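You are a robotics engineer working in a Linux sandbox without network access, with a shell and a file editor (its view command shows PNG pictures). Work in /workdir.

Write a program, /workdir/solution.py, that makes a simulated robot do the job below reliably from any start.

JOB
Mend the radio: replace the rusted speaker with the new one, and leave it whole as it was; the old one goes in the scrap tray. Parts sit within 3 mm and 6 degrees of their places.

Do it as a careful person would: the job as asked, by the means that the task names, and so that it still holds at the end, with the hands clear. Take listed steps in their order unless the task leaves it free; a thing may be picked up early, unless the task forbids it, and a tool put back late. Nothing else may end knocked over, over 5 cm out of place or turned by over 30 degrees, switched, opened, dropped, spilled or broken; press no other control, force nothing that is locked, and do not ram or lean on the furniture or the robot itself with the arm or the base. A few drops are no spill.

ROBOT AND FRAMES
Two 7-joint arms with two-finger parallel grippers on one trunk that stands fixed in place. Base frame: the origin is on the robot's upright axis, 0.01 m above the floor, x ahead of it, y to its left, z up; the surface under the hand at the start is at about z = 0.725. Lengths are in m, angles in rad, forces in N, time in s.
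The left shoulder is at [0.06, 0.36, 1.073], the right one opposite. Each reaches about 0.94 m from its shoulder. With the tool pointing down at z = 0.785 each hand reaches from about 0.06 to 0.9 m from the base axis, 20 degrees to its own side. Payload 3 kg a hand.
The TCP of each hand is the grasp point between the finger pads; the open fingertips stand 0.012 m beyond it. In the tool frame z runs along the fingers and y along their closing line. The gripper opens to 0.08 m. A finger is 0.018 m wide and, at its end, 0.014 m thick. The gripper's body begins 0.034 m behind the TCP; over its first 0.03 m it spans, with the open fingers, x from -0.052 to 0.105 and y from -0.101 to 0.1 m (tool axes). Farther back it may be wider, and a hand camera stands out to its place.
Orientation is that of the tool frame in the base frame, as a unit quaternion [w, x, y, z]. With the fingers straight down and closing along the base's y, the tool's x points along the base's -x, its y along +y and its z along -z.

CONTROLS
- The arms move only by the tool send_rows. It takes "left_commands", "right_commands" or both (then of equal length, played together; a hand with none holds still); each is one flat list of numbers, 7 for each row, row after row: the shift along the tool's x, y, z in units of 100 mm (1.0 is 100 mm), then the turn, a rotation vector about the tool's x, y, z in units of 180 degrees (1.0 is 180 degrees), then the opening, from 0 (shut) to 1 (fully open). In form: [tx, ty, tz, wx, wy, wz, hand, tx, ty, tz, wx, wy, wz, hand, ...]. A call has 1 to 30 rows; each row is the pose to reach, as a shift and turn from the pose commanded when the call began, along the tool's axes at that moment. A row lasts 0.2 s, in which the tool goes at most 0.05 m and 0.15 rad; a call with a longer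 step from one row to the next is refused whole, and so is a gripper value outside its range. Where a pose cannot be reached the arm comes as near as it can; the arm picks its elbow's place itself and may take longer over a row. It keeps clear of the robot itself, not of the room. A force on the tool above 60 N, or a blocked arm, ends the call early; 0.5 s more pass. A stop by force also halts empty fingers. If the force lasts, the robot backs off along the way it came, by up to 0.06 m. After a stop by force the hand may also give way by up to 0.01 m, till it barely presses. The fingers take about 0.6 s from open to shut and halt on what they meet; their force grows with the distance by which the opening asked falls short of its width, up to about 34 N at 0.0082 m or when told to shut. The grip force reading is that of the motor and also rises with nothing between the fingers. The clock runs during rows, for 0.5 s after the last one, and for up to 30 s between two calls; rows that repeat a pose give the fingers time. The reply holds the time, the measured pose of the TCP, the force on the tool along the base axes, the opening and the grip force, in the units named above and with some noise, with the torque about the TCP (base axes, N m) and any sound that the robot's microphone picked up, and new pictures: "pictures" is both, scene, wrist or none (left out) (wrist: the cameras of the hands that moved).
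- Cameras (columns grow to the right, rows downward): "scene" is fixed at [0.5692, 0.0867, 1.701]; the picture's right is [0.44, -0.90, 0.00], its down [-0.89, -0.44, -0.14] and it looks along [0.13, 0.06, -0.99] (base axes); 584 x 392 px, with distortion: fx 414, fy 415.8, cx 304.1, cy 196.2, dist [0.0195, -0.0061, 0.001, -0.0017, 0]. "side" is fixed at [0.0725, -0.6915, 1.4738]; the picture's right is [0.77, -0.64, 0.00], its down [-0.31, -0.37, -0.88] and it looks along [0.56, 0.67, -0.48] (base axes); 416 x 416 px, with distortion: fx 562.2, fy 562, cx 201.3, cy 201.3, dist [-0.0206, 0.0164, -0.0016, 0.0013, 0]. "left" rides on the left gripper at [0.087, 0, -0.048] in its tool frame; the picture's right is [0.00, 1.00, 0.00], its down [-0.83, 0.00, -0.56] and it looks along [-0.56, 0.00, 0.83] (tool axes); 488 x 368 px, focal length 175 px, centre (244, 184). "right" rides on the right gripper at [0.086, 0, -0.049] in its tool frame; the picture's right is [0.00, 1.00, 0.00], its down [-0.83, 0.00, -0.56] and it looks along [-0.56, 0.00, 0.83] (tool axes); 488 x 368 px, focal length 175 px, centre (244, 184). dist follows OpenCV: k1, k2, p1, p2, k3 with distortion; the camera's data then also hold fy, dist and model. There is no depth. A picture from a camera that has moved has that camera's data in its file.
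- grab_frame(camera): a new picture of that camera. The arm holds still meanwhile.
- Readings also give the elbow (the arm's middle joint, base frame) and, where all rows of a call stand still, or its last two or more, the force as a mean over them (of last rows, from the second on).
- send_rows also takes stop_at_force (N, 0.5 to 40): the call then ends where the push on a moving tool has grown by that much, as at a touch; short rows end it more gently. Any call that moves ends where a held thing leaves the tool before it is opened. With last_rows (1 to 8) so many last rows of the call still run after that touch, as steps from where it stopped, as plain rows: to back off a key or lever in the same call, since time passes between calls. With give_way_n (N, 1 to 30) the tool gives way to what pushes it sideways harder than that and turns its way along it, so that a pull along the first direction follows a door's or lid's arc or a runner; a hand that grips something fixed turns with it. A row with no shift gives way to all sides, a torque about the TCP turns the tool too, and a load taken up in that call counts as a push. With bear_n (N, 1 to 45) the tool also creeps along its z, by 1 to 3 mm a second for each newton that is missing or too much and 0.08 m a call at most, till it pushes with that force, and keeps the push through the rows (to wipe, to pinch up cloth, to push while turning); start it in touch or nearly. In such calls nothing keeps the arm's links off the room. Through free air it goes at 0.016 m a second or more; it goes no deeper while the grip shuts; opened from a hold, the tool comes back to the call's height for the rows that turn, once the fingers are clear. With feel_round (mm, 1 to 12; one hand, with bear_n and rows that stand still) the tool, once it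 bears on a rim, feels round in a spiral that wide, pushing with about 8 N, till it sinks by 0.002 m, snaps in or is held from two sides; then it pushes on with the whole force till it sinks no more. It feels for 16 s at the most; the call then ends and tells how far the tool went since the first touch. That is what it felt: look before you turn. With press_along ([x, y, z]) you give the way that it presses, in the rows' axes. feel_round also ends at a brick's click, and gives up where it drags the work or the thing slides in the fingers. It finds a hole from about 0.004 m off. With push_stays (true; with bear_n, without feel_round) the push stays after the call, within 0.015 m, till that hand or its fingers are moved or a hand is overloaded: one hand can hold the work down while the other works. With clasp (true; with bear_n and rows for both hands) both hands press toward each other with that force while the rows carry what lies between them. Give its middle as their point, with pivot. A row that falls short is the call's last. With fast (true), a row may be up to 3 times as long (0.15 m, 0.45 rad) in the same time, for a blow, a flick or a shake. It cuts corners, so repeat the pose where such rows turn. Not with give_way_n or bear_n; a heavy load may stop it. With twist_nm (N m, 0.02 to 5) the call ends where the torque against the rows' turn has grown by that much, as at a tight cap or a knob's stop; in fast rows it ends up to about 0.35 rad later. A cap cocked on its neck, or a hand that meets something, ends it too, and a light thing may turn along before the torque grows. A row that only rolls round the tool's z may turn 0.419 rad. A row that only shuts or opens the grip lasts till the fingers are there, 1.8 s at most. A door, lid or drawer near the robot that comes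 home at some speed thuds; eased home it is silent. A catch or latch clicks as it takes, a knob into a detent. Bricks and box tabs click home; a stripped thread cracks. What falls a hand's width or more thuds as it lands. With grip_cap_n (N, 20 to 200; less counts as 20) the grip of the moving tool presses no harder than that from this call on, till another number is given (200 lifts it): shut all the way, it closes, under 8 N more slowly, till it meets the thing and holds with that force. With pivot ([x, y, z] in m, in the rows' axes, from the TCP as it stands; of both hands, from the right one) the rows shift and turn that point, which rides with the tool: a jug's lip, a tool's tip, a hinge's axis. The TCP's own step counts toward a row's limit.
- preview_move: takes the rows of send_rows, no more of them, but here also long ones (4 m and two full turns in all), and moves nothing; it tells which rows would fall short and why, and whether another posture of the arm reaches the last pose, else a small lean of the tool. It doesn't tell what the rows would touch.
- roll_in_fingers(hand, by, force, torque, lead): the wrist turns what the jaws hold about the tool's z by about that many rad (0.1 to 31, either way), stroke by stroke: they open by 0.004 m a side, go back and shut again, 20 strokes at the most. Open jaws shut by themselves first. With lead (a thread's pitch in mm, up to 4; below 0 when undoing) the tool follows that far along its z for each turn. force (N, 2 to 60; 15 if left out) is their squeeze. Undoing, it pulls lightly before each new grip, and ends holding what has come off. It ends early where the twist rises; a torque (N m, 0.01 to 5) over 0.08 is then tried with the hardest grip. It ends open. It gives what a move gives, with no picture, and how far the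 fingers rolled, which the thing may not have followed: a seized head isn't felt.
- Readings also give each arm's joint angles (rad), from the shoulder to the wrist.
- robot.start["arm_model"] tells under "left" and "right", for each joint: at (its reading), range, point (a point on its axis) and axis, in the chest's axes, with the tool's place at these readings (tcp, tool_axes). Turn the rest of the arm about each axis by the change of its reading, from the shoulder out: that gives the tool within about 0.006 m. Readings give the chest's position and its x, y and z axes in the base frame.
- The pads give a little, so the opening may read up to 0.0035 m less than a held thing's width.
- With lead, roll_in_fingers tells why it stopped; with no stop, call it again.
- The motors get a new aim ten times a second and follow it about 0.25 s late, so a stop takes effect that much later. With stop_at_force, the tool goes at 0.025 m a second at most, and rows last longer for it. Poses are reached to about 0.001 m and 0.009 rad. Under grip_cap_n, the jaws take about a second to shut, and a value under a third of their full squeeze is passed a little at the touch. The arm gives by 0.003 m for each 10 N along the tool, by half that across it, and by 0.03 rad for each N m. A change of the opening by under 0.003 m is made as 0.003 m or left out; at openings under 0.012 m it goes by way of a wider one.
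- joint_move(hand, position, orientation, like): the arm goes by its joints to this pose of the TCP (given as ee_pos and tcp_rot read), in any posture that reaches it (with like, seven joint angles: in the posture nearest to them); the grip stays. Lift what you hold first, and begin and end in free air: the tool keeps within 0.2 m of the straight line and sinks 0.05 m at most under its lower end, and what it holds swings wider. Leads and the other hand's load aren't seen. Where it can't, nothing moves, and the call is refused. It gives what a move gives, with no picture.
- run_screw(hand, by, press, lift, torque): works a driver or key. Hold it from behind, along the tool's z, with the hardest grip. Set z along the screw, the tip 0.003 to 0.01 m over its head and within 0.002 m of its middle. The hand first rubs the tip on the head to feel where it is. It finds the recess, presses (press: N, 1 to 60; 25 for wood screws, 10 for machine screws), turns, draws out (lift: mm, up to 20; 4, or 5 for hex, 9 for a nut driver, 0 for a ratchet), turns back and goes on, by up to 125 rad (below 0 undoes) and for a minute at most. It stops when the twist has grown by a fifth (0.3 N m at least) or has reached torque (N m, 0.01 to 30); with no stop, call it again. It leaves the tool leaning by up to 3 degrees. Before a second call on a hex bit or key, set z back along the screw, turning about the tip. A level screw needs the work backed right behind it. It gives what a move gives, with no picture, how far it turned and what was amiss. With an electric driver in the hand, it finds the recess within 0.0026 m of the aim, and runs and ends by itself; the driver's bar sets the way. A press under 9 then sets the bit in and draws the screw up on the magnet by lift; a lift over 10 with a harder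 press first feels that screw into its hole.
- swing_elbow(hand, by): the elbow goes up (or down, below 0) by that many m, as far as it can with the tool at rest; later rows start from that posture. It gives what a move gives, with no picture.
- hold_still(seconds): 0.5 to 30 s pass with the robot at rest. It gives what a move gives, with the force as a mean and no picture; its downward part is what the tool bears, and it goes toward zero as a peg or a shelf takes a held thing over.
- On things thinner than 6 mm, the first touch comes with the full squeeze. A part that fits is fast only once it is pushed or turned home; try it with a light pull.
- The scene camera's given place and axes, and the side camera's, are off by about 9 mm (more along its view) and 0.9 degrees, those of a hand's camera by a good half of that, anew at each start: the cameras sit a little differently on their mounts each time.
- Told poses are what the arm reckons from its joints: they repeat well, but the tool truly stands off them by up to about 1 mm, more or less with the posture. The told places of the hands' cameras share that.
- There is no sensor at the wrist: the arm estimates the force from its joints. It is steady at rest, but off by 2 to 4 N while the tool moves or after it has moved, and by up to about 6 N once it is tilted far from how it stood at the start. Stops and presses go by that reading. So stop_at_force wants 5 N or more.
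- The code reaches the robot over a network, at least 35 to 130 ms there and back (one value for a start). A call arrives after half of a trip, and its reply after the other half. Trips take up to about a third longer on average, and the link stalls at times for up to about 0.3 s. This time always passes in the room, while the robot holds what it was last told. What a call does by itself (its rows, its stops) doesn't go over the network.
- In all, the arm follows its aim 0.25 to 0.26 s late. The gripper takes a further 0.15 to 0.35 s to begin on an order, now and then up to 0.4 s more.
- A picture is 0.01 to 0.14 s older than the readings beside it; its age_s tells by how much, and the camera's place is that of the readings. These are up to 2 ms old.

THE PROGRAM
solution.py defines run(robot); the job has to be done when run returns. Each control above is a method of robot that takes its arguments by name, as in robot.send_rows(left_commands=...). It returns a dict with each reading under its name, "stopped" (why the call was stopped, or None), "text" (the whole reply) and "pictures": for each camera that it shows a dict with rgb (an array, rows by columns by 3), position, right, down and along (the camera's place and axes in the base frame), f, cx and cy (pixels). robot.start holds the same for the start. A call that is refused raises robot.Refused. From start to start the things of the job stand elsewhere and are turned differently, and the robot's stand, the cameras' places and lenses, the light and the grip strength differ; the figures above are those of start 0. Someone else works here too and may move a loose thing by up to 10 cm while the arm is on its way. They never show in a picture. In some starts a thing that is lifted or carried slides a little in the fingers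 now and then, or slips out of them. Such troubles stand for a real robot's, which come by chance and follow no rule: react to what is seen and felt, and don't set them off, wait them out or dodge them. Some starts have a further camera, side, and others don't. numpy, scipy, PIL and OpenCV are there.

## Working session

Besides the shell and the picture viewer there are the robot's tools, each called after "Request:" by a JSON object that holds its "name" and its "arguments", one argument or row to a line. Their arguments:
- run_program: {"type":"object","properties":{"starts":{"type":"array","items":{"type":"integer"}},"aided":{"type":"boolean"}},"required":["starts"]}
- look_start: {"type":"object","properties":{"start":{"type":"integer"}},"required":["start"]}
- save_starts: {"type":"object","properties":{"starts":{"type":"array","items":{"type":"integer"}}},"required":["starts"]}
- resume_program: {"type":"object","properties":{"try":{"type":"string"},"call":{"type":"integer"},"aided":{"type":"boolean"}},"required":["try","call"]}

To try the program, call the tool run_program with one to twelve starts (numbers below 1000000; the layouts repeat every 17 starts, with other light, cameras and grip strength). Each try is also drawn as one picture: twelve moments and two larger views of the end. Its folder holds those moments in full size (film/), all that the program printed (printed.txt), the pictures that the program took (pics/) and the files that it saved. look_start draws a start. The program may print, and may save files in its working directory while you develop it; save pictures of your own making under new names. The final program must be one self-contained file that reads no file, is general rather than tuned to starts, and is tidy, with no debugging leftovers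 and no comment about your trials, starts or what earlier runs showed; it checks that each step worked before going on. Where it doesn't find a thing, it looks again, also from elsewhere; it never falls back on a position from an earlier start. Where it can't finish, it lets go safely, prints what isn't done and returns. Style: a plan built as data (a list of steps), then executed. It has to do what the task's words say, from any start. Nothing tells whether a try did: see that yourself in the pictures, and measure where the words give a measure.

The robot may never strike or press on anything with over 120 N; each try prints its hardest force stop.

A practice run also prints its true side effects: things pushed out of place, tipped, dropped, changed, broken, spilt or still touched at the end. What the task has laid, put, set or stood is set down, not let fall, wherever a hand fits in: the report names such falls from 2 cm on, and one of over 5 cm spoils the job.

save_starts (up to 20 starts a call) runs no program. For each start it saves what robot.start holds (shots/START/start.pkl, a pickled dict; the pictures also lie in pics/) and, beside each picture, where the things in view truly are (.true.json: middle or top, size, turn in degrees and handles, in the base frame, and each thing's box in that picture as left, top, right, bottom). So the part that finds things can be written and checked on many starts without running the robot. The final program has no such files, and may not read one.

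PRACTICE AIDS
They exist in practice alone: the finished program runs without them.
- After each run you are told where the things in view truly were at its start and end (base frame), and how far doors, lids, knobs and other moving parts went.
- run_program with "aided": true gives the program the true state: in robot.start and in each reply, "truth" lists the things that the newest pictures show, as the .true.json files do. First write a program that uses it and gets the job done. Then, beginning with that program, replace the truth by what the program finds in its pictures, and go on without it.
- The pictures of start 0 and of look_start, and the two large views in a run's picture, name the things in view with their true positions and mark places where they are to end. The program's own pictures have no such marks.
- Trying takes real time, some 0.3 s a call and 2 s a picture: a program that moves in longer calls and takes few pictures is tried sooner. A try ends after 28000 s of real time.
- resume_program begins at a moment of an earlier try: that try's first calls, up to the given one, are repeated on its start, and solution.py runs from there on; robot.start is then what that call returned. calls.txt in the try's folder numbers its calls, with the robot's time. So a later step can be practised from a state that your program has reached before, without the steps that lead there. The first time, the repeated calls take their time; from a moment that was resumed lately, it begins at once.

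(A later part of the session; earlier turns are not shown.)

```bash
cd /workdir && cat src/c_vision.py src/d_arm.py
```

```text
# ---------------------------------------------------------------- vision

Outline = namedtuple('Outline', 'points tangents weights')
Patches = namedtuple('Patches', 'points colours weights')

# Hue and its tolerance, range of saturation, range of brightness; the fingers count as white.
COLOURS = {
    'table': (206, 26, (0.19, 0.52), (0.25, 0.9)),
    'blue': (222, 25, (0.5, 1), (0.15, 1)),
    'orange': (19, 11, (0.5, 1), (0.55, 2)),
    'red': (0, 13, (0.55, 1), (0.2, 0.9)),
    'rust': (20, 15, (0.3, 0.9), (0.12, 0.75)),
    'brass': (44, 16, (0.22, 0.8), (0.2, 2)),
    'green': (130, 38, (0.3, 1), (0.1, 1)),
    'silver': (0, 180, (0, 0.2), (0.55, 2)),
    'grey': (0, 180, (0, 0.17), (0.12, 0.75)),
    'black': (0, 180, (0, 0.35), (0, 0.45)),
    'any': (0, 180, (0, 1), (0, 2)),
}
LAYER = {colour: layer for layer, colour in enumerate(COLOURS)}


def outline(thing, eye, others=()):
    """The edges of a thing that show from the eye, in the thing's own frame."""
    shape, frame = thing.shape, thing.frame
    sight = unit(carry(inv(frame), eye[None]) - shape.corner)
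    shows_a, shows_b = ((face * sight).sum(1) > 0 for face in (shape.face_a, shape.face_b))
    tangent, outward = np.cross(shape.face_a, shape.face_b), shape.face_a + shape.face_b
    across = unit(np.cross(tangent, sight))
    across *= np.sign((across * outward).sum(1, keepdims=True) + 1e-9)
    bulge = np.where((shows_a & shows_b)[:, None], unit(outward), across)
    points = shape.corner + shape.bevel * (bulge - outward)

    distance = norm(carry(frame, shape.corner) - eye, axis=1)
    (reach_a, colour_a, axis_a), (reach_b, colour_b, axis_b) = (
        cast(eye, unit(carry(frame, shape.corner + side * across) - eye), [thing, *others])
        for side in (-0.04, 0.04))
    crease = (axis_a != axis_b) | (np.abs(reach_a - reach_b) > 1.5)
    weights = np.where(colour_a != colour_b, 1.0, 0.4 * crease)
    keep = (shows_a | shows_b) & (np.minimum(reach_a, reach_b) > distance - 0.8) & (weights > 0)
    return Outline(points[keep], tangent[keep], weights[keep])


def patches(thing, eye, others=()):
    """Spots on a thing, which should have its colours, and spots round it, which should not."""
    shape = thing.shape
    spots = np.random.default_rng(0).uniform(shape.low - [7, 7, 0], shape.high + [7, 7, 0], (200, 3))
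    sight = carry(thing.frame, spots) - eye
    reach, colours, _ = cast(eye, unit(sight), [thing])
    on = colours != 'table'
    reach, colours = np.where(on, reach, norm(sight, axis=1)), np.where(on, colours, shape.colour)
    shown = reach < cast(eye, unit(sight), others)[0] + 1
    weights = np.where(on, 1 / max((on & shown).sum(), 1), -0.5 / max((~on & shown).sum(), 1))
    points = carry(inv(thing.frame), eye + reach[:, None] * unit(sight))
    return Patches(points[shown], [LAYER[colour] for colour in colours[shown]], weights[shown])


def told_pose(picture):
    pose = np.eye(4)
    pose[:3] = np.transpose([picture[key] for key in ('right', 'down', 'along', 'position')])
    return motion(steps_of(pose) * [1000, 1000, 1000, 1, 1, 1])


class Lens:
    """A hand camera: its told place on the tool, how far it is off that, and its white."""

    def __init__(self, mount):
        self.mount, self.error, self.white = mount, np.eye(4), np.full(3, 200.0)


class View:
    """One picture of a hand camera."""

    def __init__(self, picture, lens, hands=()):
        self.lens, self.hands, self.told = lens, list(hands), told_pose(picture)
        self.focal, self.centre = picture['f'], np.array([picture['cx'], picture['cy']]) - 0.5
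        self.rgb = (picture['rgb'] * (200 / lens.white)).astype(np.float32)
        self.smooth = cv2.GaussianBlur(self.rgb, (0, 0), 0.6)

    @property
    def camera(self):
        return self.told @ self.lens.error

    @property
    def tool(self):
        return self.told @ inv(self.lens.mount)

    @property
    def eye(self):
        return self.camera[:3, 3]

    def pixels(self, points):
        """Where points of the camera's frame lie in the picture."""
        return self.centre + self.focal * points[..., :2] / np.maximum(points[..., 2:], 1)

    def project(self, points):
        return self.pixels(carry(inv(self.camera), points))

    def inside(self, pixels, margin=3):
        size = np.array(self.rgb.shape[1::-1])
        return ((pixels > margin) & (pixels < size - 1 - margin)).all(-1)

    def trace(self, to_camera, edges):
        """The pixels of an outline and its normals there."""
        pixels = self.pixels(carry(to_camera, edges.points))
        along = unit(self.pixels(carry(to_camera, edges.points + 0.1 * edges.tangents)) - pixels)
        return pixels, along[:, ::-1] * [1, -1]

    def read(self, maps, layers, pixels):
        """Values of a stack of maps at pixels; outside the picture, those of its border."""
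        column, row = np.moveaxis(np.clip(pixels + 0.5, 0, np.array(maps.shape[:0:-1]) - 1), -1, 0)
        return maps[layers, row.astype(int), column.astype(int)]

    @cached_property
    def edge_maps(self):
        """For eight directions: how much each pixel looks like an edge with that normal."""
        soft = cv2.GaussianBlur(self.rgb, (0, 0), 0.9)
        down, right = np.gradient(soft, axis=(0, 1))
        slopes = np.array([norm(np.cos(a) * right + np.sin(a) * down, axis=2)
                           for a in np.arange(8) * np.pi / 8])
        clear = np.maximum(slopes - 1.5 * np.roll(slopes, 4, 0), 0)
        return np.array([cv2.GaussianBlur(layer / (layer + 5), (0, 0), 0.8) for layer in clear])

    def edge_score(self, to_cameras, edges):
        """How well an outline lies on edges, for each of many similar frames."""
        normals = self.trace(to_cameras[len(to_cameras) // 2], edges)[1]
        layers = np.round(np.arctan2(normals[:, 1], normals[:, 0]) * 8 / np.pi).astype(int) % 8
        pixels = self.pixels(carry(to_cameras, edges.points))
        return self.read(self.edge_maps, layers, pixels) @ edges.weights / (edges.weights.sum() + 1)

    @cached_property
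    def colour_maps(self):
        """For each colour: 1 where it shows, 0 where another does, a little where nothing does."""
        hue, saturation, value = cv2.split(cv2.cvtColor(self.smooth / 200, cv2.COLOR_RGB2HSV))
        maps = np.float32([(np.abs(wrap(hue - middle)) <= tolerance) & (pale <= saturation)
                           & (saturation <= rich) & (dark <= value) & (value <= bright)
                           for middle, tolerance, (pale, rich), (dark, bright) in COLOURS.values()])
        hidden = np.ones(hue.shape, np.uint8)
        hidden[1:-1, 1:-1] = 0
        for finger in self.hands[:2]:
            for solid in finger.shape.solids:
                corners = self.project(carry(finger.frame, corners_of(solid)))
                cv2.fillConvexPoly(hidden, cv2.convexHull(corners.astype(np.int32)), 1)
        maps[:, hidden > 0] = 0.3
        return maps

    def colour_at(self, colour, points):
        return self.read(self.colour_maps, LAYER[colour], self.project(points))

    def colour_score(self, to_cameras, spots):
        pixels = self.pixels(carry(to_cameras, spots.points))
        return self.read(self.colour_maps, spots.colours, pixels) @ spots.weights

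    def nearest_edges(self, pixels, normals, reach):
        """How far along each normal the picture has an edge, and how clear that edge is."""
        offsets = np.arange(-reach - 1.25, reach + 1.3, 0.5)
        profile = 0
        for aside in (-1, 0, 1):
            start = pixels + aside * normals[:, ::-1] * [1, -1]
            spots = (start[:, None] + offsets[:, None] * normals[:, None]).astype(np.float32)
            profile += cv2.remap(self.smooth, spots, None, cv2.INTER_CUBIC) / 3
        slope = norm(profile[:, 2:] - profile[:, :-2], axis=2)
        before, here, after = slope[:, :-2], slope[:, 1:-1], slope[:, 2:]
        places = offsets[2:-2] + 0.25 * (after - before) / np.maximum(2 * here - before - after, 1e-6)
        peak = (here >= before) & (here > after)
        merit = peak * np.sqrt(here) * np.exp(-0.5 * (offsets[2:-2] / (0.6 * reach)) ** 2)
        best = np.arange(len(pixels)), merit.argmax(1)
        clarity = peak[best] * np.clip((here[best] - 4) / 12, 0, 1) * self.inside(pixels)
        return np.where(peak[best], places[best], 0), clarity


def fit(sightings, to_cameras, spread, reaches=(3, 2.5, 2, 2, 1.5, 1.5)):
    """Parameters that lay outlines on the pictures' edges, and each outline's share that fits.

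    sightings are (view, outline) pairs; to_cameras(parameters) gives the frame of each outline
    in its camera; spread tells how far from zero each parameter is likely to be.
    """
    spread = np.asarray(spread, float)
    free = np.flatnonzero(spread)
    values = np.zeros(len(spread))
    nudges = 1e-3 * np.diag(spread)[free]
    for reach in reaches:
        frames = zip(to_cameras(values), *(to_cameras(values + nudge) for nudge in nudges))
        slopes, gaps, weights, shares = [], [], [], []
        for (view, edges), (frame, *nudged) in zip(sightings, frames):
            pixels, normals = view.trace(frame, edges)
            gap, clarity = view.nearest_edges(pixels, normals, reach)
            shifted = view.pixels(carry(np.array(nudged), edges.points))
            slopes.append(1e3 * ((shifted - pixels) * normals).sum(2).T)
            gaps.append(gap)
            weights.append(clarity * edges.weights)
            shown = edges.weights @ view.inside(pixels)
            shares.append(weights[-1] @ (np.abs(gap) < 1.2) / max(shown, 8))
        slope, gap, weight = map(np.concatenate, (slopes, gaps, weights))
        step = np.zeros(len(free))
        for _ in range(4):
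            trust = weight / (1 + ((gap - slope @ step) / (0.5 * reach)) ** 2) ** 2
            step = np.linalg.solve(slope.T * trust @ slope + np.eye(len(free)),
                                   slope.T @ (trust * gap) - values[free] / spread[free])
        values[free] += step * spread[free]
    return values, shares


def lattice(*spans):
    """All motions with shifts and turns within these (range, step) pairs; None holds one still."""
    axes = [np.arange(-(span[0] // span[1]), span[0] // span[1] + 1) * span[1] if span else [0]
            for span in spans]
    return motion(list(itertools.product(*axes)))


def finger_outline(width):
    points = np.concatenate([np.linspace(a, b, 12) for a, b in FINGER_EDGES]) + [0, width / 2, 0]
    tangents = np.repeat([unit(np.subtract(b, a)) for a, b in FINGER_EDGES], 12, 0)
    both = [np.concatenate([values, values * [1, -1, 1]]) for values in (points, tangents)]
    return Outline(*both, np.ones(2 * len(points)))


def scores(view, thing, others, poses):
    """How well a thing would match the picture at each of many poses near its own."""
    frames = inv(view.camera) @ poses @ inv(thing.pose) @ thing.frame
    edges, spots = outline(thing, view.eye, others), patches(thing, view.eye, others)
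    edges = Outline(*(values[::len(values) // 150 + 1] for values in edges))
    return view.edge_score(frames, edges) + 0.6 * view.colour_score(frames, spots)


Match = namedtuple('Match', 'pose edges colours sighting')


def refine(view, thing, others, pivot, spread, earlier=()):
    """Fits a thing's pose, turning it about the pivot, and tells how well it then matches."""
    sighting = view, outline(thing, view.eye, others)
    sightings = [sighting, *earlier]

    def to_cameras(steps):
        frame = pivot @ motion(steps) @ inv(pivot) @ thing.frame
        return [inv(seen.camera) @ frame for seen, _ in sightings]

    steps, shares = fit(sightings, to_cameras, spread)
    colours = view.colour_score(to_cameras(steps)[0], patches(thing, view.eye, others))
    return Match(pivot @ motion(steps) @ inv(pivot) @ thing.pose, shares[0], colours, sighting)


def match(view, thing, others, pivot, motions, spread):
    """The best match of a thing among these motions about the pivot, refined."""
    poses = pivot @ motions @ inv(pivot) @ thing.pose
    best = scores(view, thing, others, poses).argmax()
    return refine(view, thing.moved_to(poses[best]), others, pivot @ motions[best], spread)


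def believable(found):
    return found.edges > 0.45 and found.colours > 0.25


# ---------------------------------------------------------------- arms

class Trouble(Exception):
    """Something did not go as planned; the step may be tried again."""


def fingertip_depth(lean):
    """How far below the TCP the fingers end."""
    return 12 * np.cos(np.radians(lean)) + 9 * abs(np.sin(np.radians(lean)))


def hand_points(opening):
    """Points on the underside of a hand, in the tool's frame."""
    finger = [(1, 12), (7, 12), (13, 12), (18, -12), (25, -21)]
    points = [(x, side * (opening / 2 + y), z)
              for x in (-9, 0, 9) for side in (1, -1) for y, z in finger]
    points += [(x, y, -34) for x in range(-50, 110, 14) for y in range(-98, 99, 14)
               if abs(x) < 40 or abs(y) < 45]
    return np.array(points)


class Arm:
    def __init__(self, robot, side):
        self.robot, self.side = robot, side
        self.sign = 1 if side == 'left' else -1
        self.shoulder = 1000 * np.array(robot.start['chest position']) + [60, 360 * self.sign, 0]
        self.heard = ''
        self.read(robot.start)
        self.aim, self.opening = self.pose, self.width
        self.lens = None

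    def read(self, reply):
        w, x, y, z = reply[self.side + '_tcp_rot']
        turn = Rotation.from_quat([x, y, z, w]).as_rotvec(degrees=True)
        self.pose = motion([*1000 * np.array(reply[self.side + '_ee_pos']), *turn])
        self.push = reply[self.side + '_wrist_force'][2]
        self.width = 1000 * reply[self.side + '_grip_width']

    def spare_reach(self, tool):
        """How much farther the wrist could stretch with the tool at this pose."""
        to_shoulder = self.shoulder - (tool[:3, 3] - 207 * tool[:3, 2])
        along = to_shoulder @ tool[:3, 2]
        return 719 - np.hypot(norm(to_shoulder - along * tool[:3, 2]) - 88, along)

    def within_reach(self, tool):
        """This pose, drawn toward the shoulder as far as is needed."""
        while self.spare_reach(tool) < 25:
            tool = at(*10 * unit(self.shoulder[:2] - tool[:2, 3])) @ tool
        return tool

    def fingers(self, tool):
        return [Thing(FINGER, tool @ at(yaw=turn) @ at(y=self.width / 2)) for turn in (0, 180)]

    def move(self, *waypoints, opening=None, step=45, touch=None, rest=0):
        """Goes through the waypoints; tells whether a touch of that force ended the move."""
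        if opening is not None:
            self.opening = min(opening, 80)
        poses = []
        for first, last in zip((self.aim, *waypoints), waypoints):
            distance, angle = apart(first, last)
            count = int(max(distance / step, angle / 8)) + 1
            poses += [between(first, last, row / count) for row in range(1, count + 1)]
        poses += poses[-1:] * rest
        return any(self.send(poses[row:row + 30], touch) for row in range(0, len(poses), 30))

    def send(self, poses, touch):
        rows = [[*steps_of(inv(self.aim) @ pose) / [100, 100, 100, 180, 180, 180],
                 np.clip(self.opening / 80, 0, 1)] for pose in poses]
        options = {self.side + '_commands': np.ravel(rows).tolist()}
        if touch:
            options['stop_at_force'] = touch
        reply = self.robot.send_rows(**options)
        self.read(reply)
        self.heard += ''.join(line for line in reply['text'].splitlines() if 'heard' in line)
        stop = reply['stopped']
        if not stop and 'out of reach' not in reply['text']:
            self.aim = poses[-1]
            return False
        if touch and stop and 'as much as was asked' in stop:
            self.aim = raised(poses[-1], self.pose[2, 3] - poses[-1][2, 3])
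            return True
        self.aim = self.pose
        raise Trouble(stop or f'the {self.side} hand fell short of its aim')

    def rise(self, height, **options):
        return self.move(raised(self.aim, height), **options)

    def open_to(self, opening):
        self.move(self.aim, opening=opening, rest=1)

    def settle(self, goal, tolerance=0.3):
        """Trims away what the joints' friction has left between the tool and its goal."""
        for _ in range(5):
            error = steps_of(inv(self.pose) @ goal)
            if norm(error * [1, 1, 0.3, 0.5, 0.5, 1]) < tolerance:
                break
            self.move(self.aim @ motion(0.7 * error))
```

```bash
cd /workdir && cat src/e_bench.py
```

```text
# ---------------------------------------------------------------- the bench as seen

class Bench:
    """What lies where, and the ways of finding that out."""

    CELL = 4
    AREA = np.stack(np.meshgrid(np.arange(300, 1100, CELL), np.arange(-600, 1000, CELL),
                                indexing='ij'), -1)

    def __init__(self, robot):
        self.robot = robot
        self.left, self.right = Arm(robot, 'left'), Arm(robot, 'right')
        self.table = TABLE_HEIGHT
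        self.bare = np.zeros(self.AREA.shape[:2], bool)
        self.things = {}
        self.snapped = [name for name, part in PARTS.items() if part.hold]
        self.radio = self.tray = None

    # -- the model

    def home(self, name):
        """The pose of a part in the radio's frame."""
        return at(0, *np.multiply(PARTS[name].home, self.radio.scale))

    def assembly(self):
        """The shape of the housing with the parts that are snapped onto it."""
        solids = list(HOUSING.solids)
        for name in self.snapped:
            shift = [0, *PARTS[name].home]
            solids += [solid._replace(low=solid.low + shift, high=solid.high + shift)
                       for solid in PARTS[name].shape.solids]
        return Shape(*solids)

    def others(self, *left_out):
        return [thing for thing in self.things.values()
                if thing not in left_out and not thing.lost and thing.name not in self.snapped]

    def standing(self, *left_out):
        """The things on the table, without those left out and whatever rides on them or an arm."""
        away = [*left_out, self.held_by(self.left), self.held_by(self.right)]
        return [thing for thing in self.others(*away) if not (thing.carrier and thing.carrier in away)]

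    def held_by(self, arm):
        return next((thing for thing in self.things.values() if thing.carrier is arm), None)

    def cells(self, points):
        index = np.round((points[..., :2] - self.AREA[0, 0]) / self.CELL).astype(int)
        return tuple(np.moveaxis(np.clip(index, 0, np.array(self.bare.shape) - 1), -1, 0))

    def plane(self, height=0):
        return np.dstack([self.AREA, np.full(self.bare.shape, self.table + height)])

    def relief(self, things):
        """A map of how high these things stand above the table."""
        heights = np.zeros(self.bare.shape, np.float32)
        blocks = [carry(thing.frame, corners_of(solid)) for thing in things
                  for solid in thing.shape.solids]
        for corners in sorted(blocks, key=lambda corners: corners[:, 2].max()):
            hull = cv2.convexHull(np.int32(np.transpose(self.cells(corners)[::-1])))
            cv2.fillConvexPoly(heights, hull, corners[:, 2].max() - self.table)
        return heights

    def blobs(self, mask, smallest):
        """The connected areas of a map that cover so many square millimetres, largest first."""
        _, labels, stats, _ = cv2.connectedComponentsWithStats(np.uint8(mask))
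        areas = stats[:, cv2.CC_STAT_AREA] * self.CELL ** 2
        return [self.AREA[labels == k] for k in np.argsort(-areas) if k and areas[k] >= smallest]

    # -- getting about

    def travel(self, arm, goal, opening=None):
        """Takes a hand to a pose, over whatever stands between."""
        held = self.held_by(arm)
        points = hand_points(max(arm.width, opening or 0))
        if held:
            points = np.concatenate([points, carry(inv(arm.pose), held.points)])
        relief = cv2.dilate(self.relief(self.standing()), np.ones((9, 9))) + self.table
        cruise = -np.inf
        for share in np.linspace(0, 1, 30):
            tool = between(arm.aim, goal, share)
            swept = carry(tool, points)
            cruise = max(cruise, tool[2, 3] + 15 + (relief[self.cells(swept)] - swept[:, 2]).max())
        way = [raised(pose, cruise - pose[2, 3]) for pose in (arm.aim, goal) if pose[2, 3] < cruise]
        arm.move(*way, goal, opening=opening, step=30 if held else 45, rest=1)
        if apart(arm.pose, goal)[0] > 4:
            arm.aim = arm.pose
            arm.move(goal, rest=1)

    def stand_by(self, arm):
        goal = at(480, 400 * arm.sign, self.table + 220) @ pointing_down(-45 * arm.sign)
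        if apart(arm.aim, goal)[0] > 20:
            arm.move(raised(arm.aim, max(0, self.table + 140 - arm.aim[2, 3])), goal)

    def look(self, arm):
        picture = self.robot.grab_frame(camera=arm.side)['pictures'][arm.side]
        if not arm.lens:
            self.measure_lens(arm, picture)
        view = View(picture, arm.lens)
        other = self.right if arm is self.left else self.left
        view.hands = arm.fingers(view.tool) + other.fingers(other.pose)
        view.width = arm.width
        self.bare |= view.colour_at('table', self.plane()) == 1
        return view

    def look_at(self, arm, target, distance, yaw=0, elevation=88):
        """A picture from that far off the target, looking toward yaw and down by the elevation."""
        tool = pointing_down(yaw, CAMERA_ELEVATION - elevation)
        down = np.radians(elevation)
        eye = target + at(yaw=yaw)[:3, :3] @ [-np.cos(down), 0, np.sin(down)] * distance
        goal = arm.within_reach(at(*eye - tool[:3, :3] @ CAMERA_PLACE) @ tool)
        self.travel(arm, goal, None if self.held_by(arm) else 80)
        return self.look(arm)

    # -- calibration

    def measure_lens(self, arm, picture):
        """Finds from the fingers in its picture how a camera sits, and what it shows as white."""
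        lens = Lens(inv(arm.pose) @ told_pose(picture))
        view, edges = View(picture, lens), finger_outline(arm.width)
        frames = lattice((15, 1), (15, 1), (27, 1.5), None, None, None) @ inv(lens.mount)
        frame = frames[view.edge_score(frames, edges).argmax()]
        steps, (share,) = fit([(view, edges)], lambda steps: [motion(steps) @ frame],
                              (3, 3, 3, 0, 0.5, 0.5))
        if share < 0.6:
            raise Trouble(f'the {arm.side} fingers do not show in their camera')
        lens.error = inv(motion(steps) @ frame @ lens.mount)
        spots = [(9, side * (arm.width / 2 + y), z) for side in (1, -1) for y, z in FINGER_WHITE]
        columns, rows = np.round(view.project(carry(view.tool, np.array(spots)))).astype(int).T
        lens.white = np.median(picture['rgb'][rows, columns], 0)
        arm.lens = lens

    def measure_radio(self, directions):
        """Fits the radio's pose and size, and the left camera's seat, to views from all round."""
        radio, lens, views = self.radio, self.left.lens, []
        for yaw, elevation in directions:
            middle = (radio.pose @ at(0, 10, 40))[:3, 3]
            view = self.look_at(self.left, middle, 150, yaw_of(radio.pose) + yaw, elevation)
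            views.append(view)
        poses = radio.pose @ lattice((6, 1.5), (6, 1.5), (18, 2), None, None, (2, 2))
        trials = [Thing(radio.shape, radio.pose, radio.scale * k) for k in (0.94, 0.97, 1, 1.03, 1.06)]
        merit = [sum(scores(view, trial, view.hands, poses) for view in views) for trial in trials]
        size, place = np.unravel_index(np.argmax(merit), np.shape(merit))
        radio.scale = trials[size].scale
        radio.put(poses[place])

        def to_cameras(steps):
            error = lens.error @ motion(steps[:6])
            frame = radio.pose @ motion(steps[6:12]) @ np.diag([radio.scale + steps[12]] * 3 + [1])
            return ([inv(view.told @ error) @ frame for view in views]
                    + [inv(lens.mount @ error)] * len(views))

        for _ in range(2):
            holder = self.things.get('holder') or Thing(HOLDER, radio.pose, radio.scale)
            radio.sightings = [(view, outline(radio, view.eye, [holder, *view.hands])) for view in views]
            fingers = [(view, finger_outline(view.width)) for view in views]
            steps, shares = fit(radio.sightings + fingers, to_cameras,
                                (2, 2, 2, 0.7, 0.7, 0.7, 3, 3, 3, 0, 0, 2, 0.03))
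            lens.error = lens.error @ motion(steps[:6])
            radio.put(radio.pose @ motion(steps[6:12]))
            radio.scale += steps[12]
        if np.mean(shares[:len(views)]) < 0.45:
            raise Trouble('the radio does not look as it should')

    # -- finding things

    def spot(self, thing, view, poses):
        """The best match of a thing in a picture among widely spread poses, or None."""
        above = thing.moved_to(np.eye(4))
        spots = patches(above, np.array([0, 0, 1e4]))
        merit = np.concatenate([view.colour_score(inv(view.camera) @ some @ above.frame, spots)
                                for some in np.array_split(poses, len(poses) // 4000 + 1)])
        others, found = self.others(thing) + view.hands, []
        near = lattice((8, 1.6), (8, 1.6), None, None, None, None if thing.shape.round else (8, 2))
        while len(found) < 6 and merit.max(initial=0) > 0.35:
            pose = poses[merit.argmax()]
            found.append(match(view, thing.moved_to(pose), others, pose, near, (3, 3, 1, 0, 0, 3)))
            alike = (norm(poses[:, :3, 3] - pose[:3, 3], axis=1) < 20) & (poses[:, :3, 1] @ pose[:3, 1] > 0.9)
            merit[alike] = 0
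        return max(filter(believable, found), key=lambda one: one.edges + one.colours, default=None)

    def likely_poses(self, view, colour, height, yaws, floor=0):
        """Upright poses wherever that colour shows at that height over the table."""
        top = cv2.morphologyEx(np.uint8(self.bare), cv2.MORPH_CLOSE, np.ones((50, 50))) > 0
        shows = (view.colour_at(colour, self.plane(height)) == 1) & top
        shows &= norm(self.AREA - view.eye[:2], axis=2) < 1.1 * (view.eye[2] - self.table)
        steps = [(x, y, self.table + floor, 0, 0, yaw)
                 for x, y in self.AREA[::2, ::2][shows[::2, ::2]] for yaw in yaws]
        return motion(steps) if steps else np.zeros((0, 4, 4))

    def spot_radio(self, view):
        poses = self.likely_poses(view, 'orange', 62, range(0, 360, 10), floor=8) @ at(y=-35)
        trials = [Thing(self.assembly(), np.eye(4), size, 'radio') for size in (0.88, 0.96, 1.04, 1.12)]
        found = [(self.spot(trial, view, poses), trial) for trial in trials]
        found = [(one.edges + one.colours, trial.moved_to(one.pose)) for one, trial in found if one]
        return max(found, key=lambda pair: pair[0], default=(0, None))

    def spot_tray(self, view):
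        """Notes where the tray is, if the picture shows it whole."""
        red = np.uint8(view.colour_at('red', self.plane(TRAY_RIM)) == 1)
        for blob in self.blobs(cv2.morphologyEx(red, cv2.MORPH_CLOSE, np.ones((3, 3))), 4000):
            (x, y), sides, yaw = cv2.minAreaRect(np.float32(blob))
            if min(sides) > 65 and max(sides) < 150:
                a, b = np.divide(sides, 2) + 2
                walls = [box(a, (b - 4, b), (0, TRAY_RIM), 'red'), box(a, (-b, 4 - b), (0, TRAY_RIM), 'red'),
                         box((a - 4, a), b, (0, TRAY_RIM), 'red'), box((-a, 4 - a), b, (0, TRAY_RIM), 'red')]
                shape = Shape(box(a, b, (0, TRAY_FLOOR), 'red'), *walls)
                self.things['tray'] = self.tray = Thing(shape, at(x, y, self.table, yaw), name='tray')
                return True
        return False

    def lookouts(self, near):
        """Views from above: first of a place, then of the table round it."""
        places = sorted(LOOKOUTS, key=lambda place: norm(place - near[:2]))
        for x, y in [near[:2], *places]:
            yield self.look_at(self.left, np.array([x, y, self.table]), 230)

    def find_tray(self):
        if not any(self.spot_tray(view) for view in self.lookouts(self.tray.pose[:3, 3])):
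            raise Trouble('the scrap tray is not to be seen')

    def find(self, thing):
        """Searches the table for a thing that is not where it was."""
        thing.lost = True
        self.stand_by(self.right)
        yaws = yaw_of(thing.pose) + np.arange(0, 1 if thing.shape.round else 360, 10)
        for view in self.lookouts(thing.pose[:3, 3]):
            colour = cast(np.array([0, 0, 1e4]), np.array([[0, 0, -1]]), [thing.moved_to(np.eye(4))])[1][0]
            colour = thing.shape.colour if colour == 'any' else colour
            poses = self.likely_poses(view, colour, thing.shape.high[2] / 2, yaws)
            found = self.spot(thing, view, poses)
            if found:
                thing.put(level(found.pose, self.table))
                thing.lost, thing.sightings = False, []
                return
        raise Trouble(f'the {thing.name} is not to be seen')

    def track(self, thing, view, leeway=12):
        """Updates the pose of a resting thing from a picture; tells whether it was there."""
        others = self.others(thing) + view.hands
        turn = None if thing.shape.round else (leeway / 2, 1.5)
        spread = (3, 3, 0.15, 0, 0, 0 if thing.shape.round else 3)
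        found = match(view, thing, others, thing.pose,
                      lattice((leeway, 1.5), (leeway, 1.5), None, None, None, turn), spread)
        if not believable(found):
            return False
        if max(apart(found.pose, thing.pose)) > 1.5:
            thing.sightings = []
        found = refine(view, thing.moved_to(found.pose), others, found.pose, spread, thing.sightings)
        thing.sightings = [found.sighting, *thing.sightings[:2]]
        thing.put(raised(found.pose, thing.pose[2, 3] - found.pose[2, 3]), thing.carrier)
        return True

    def track_held(self, arm, view):
        """Updates how a thing lies in the fingers from a picture."""
        thing = self.held_by(arm)
        seen, others = thing.moved_to(view.tool @ thing.offset), self.standing() + view.hands
        found = match(view, seen, others, view.tool,
                      lattice((10, 1.25), None, (10, 1.25), None, (16, 2), None), (3, 0.3, 3, 0.2, 4, 0.5))
        if not believable(found):
            raise Trouble(f'the {thing.name} does not lie in the fingers as it should')
        slide, turn = apart(inv(found.pose) @ view.tool, inv(thing.offset))
        if slide < 1.5 and turn < 1.5:
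            found = refine(view, seen, others, view.tool, (0.4, 0.3, 0.2, 0.1, 0.2, 0.5))
        thing.offset = inv(view.tool) @ found.pose
```

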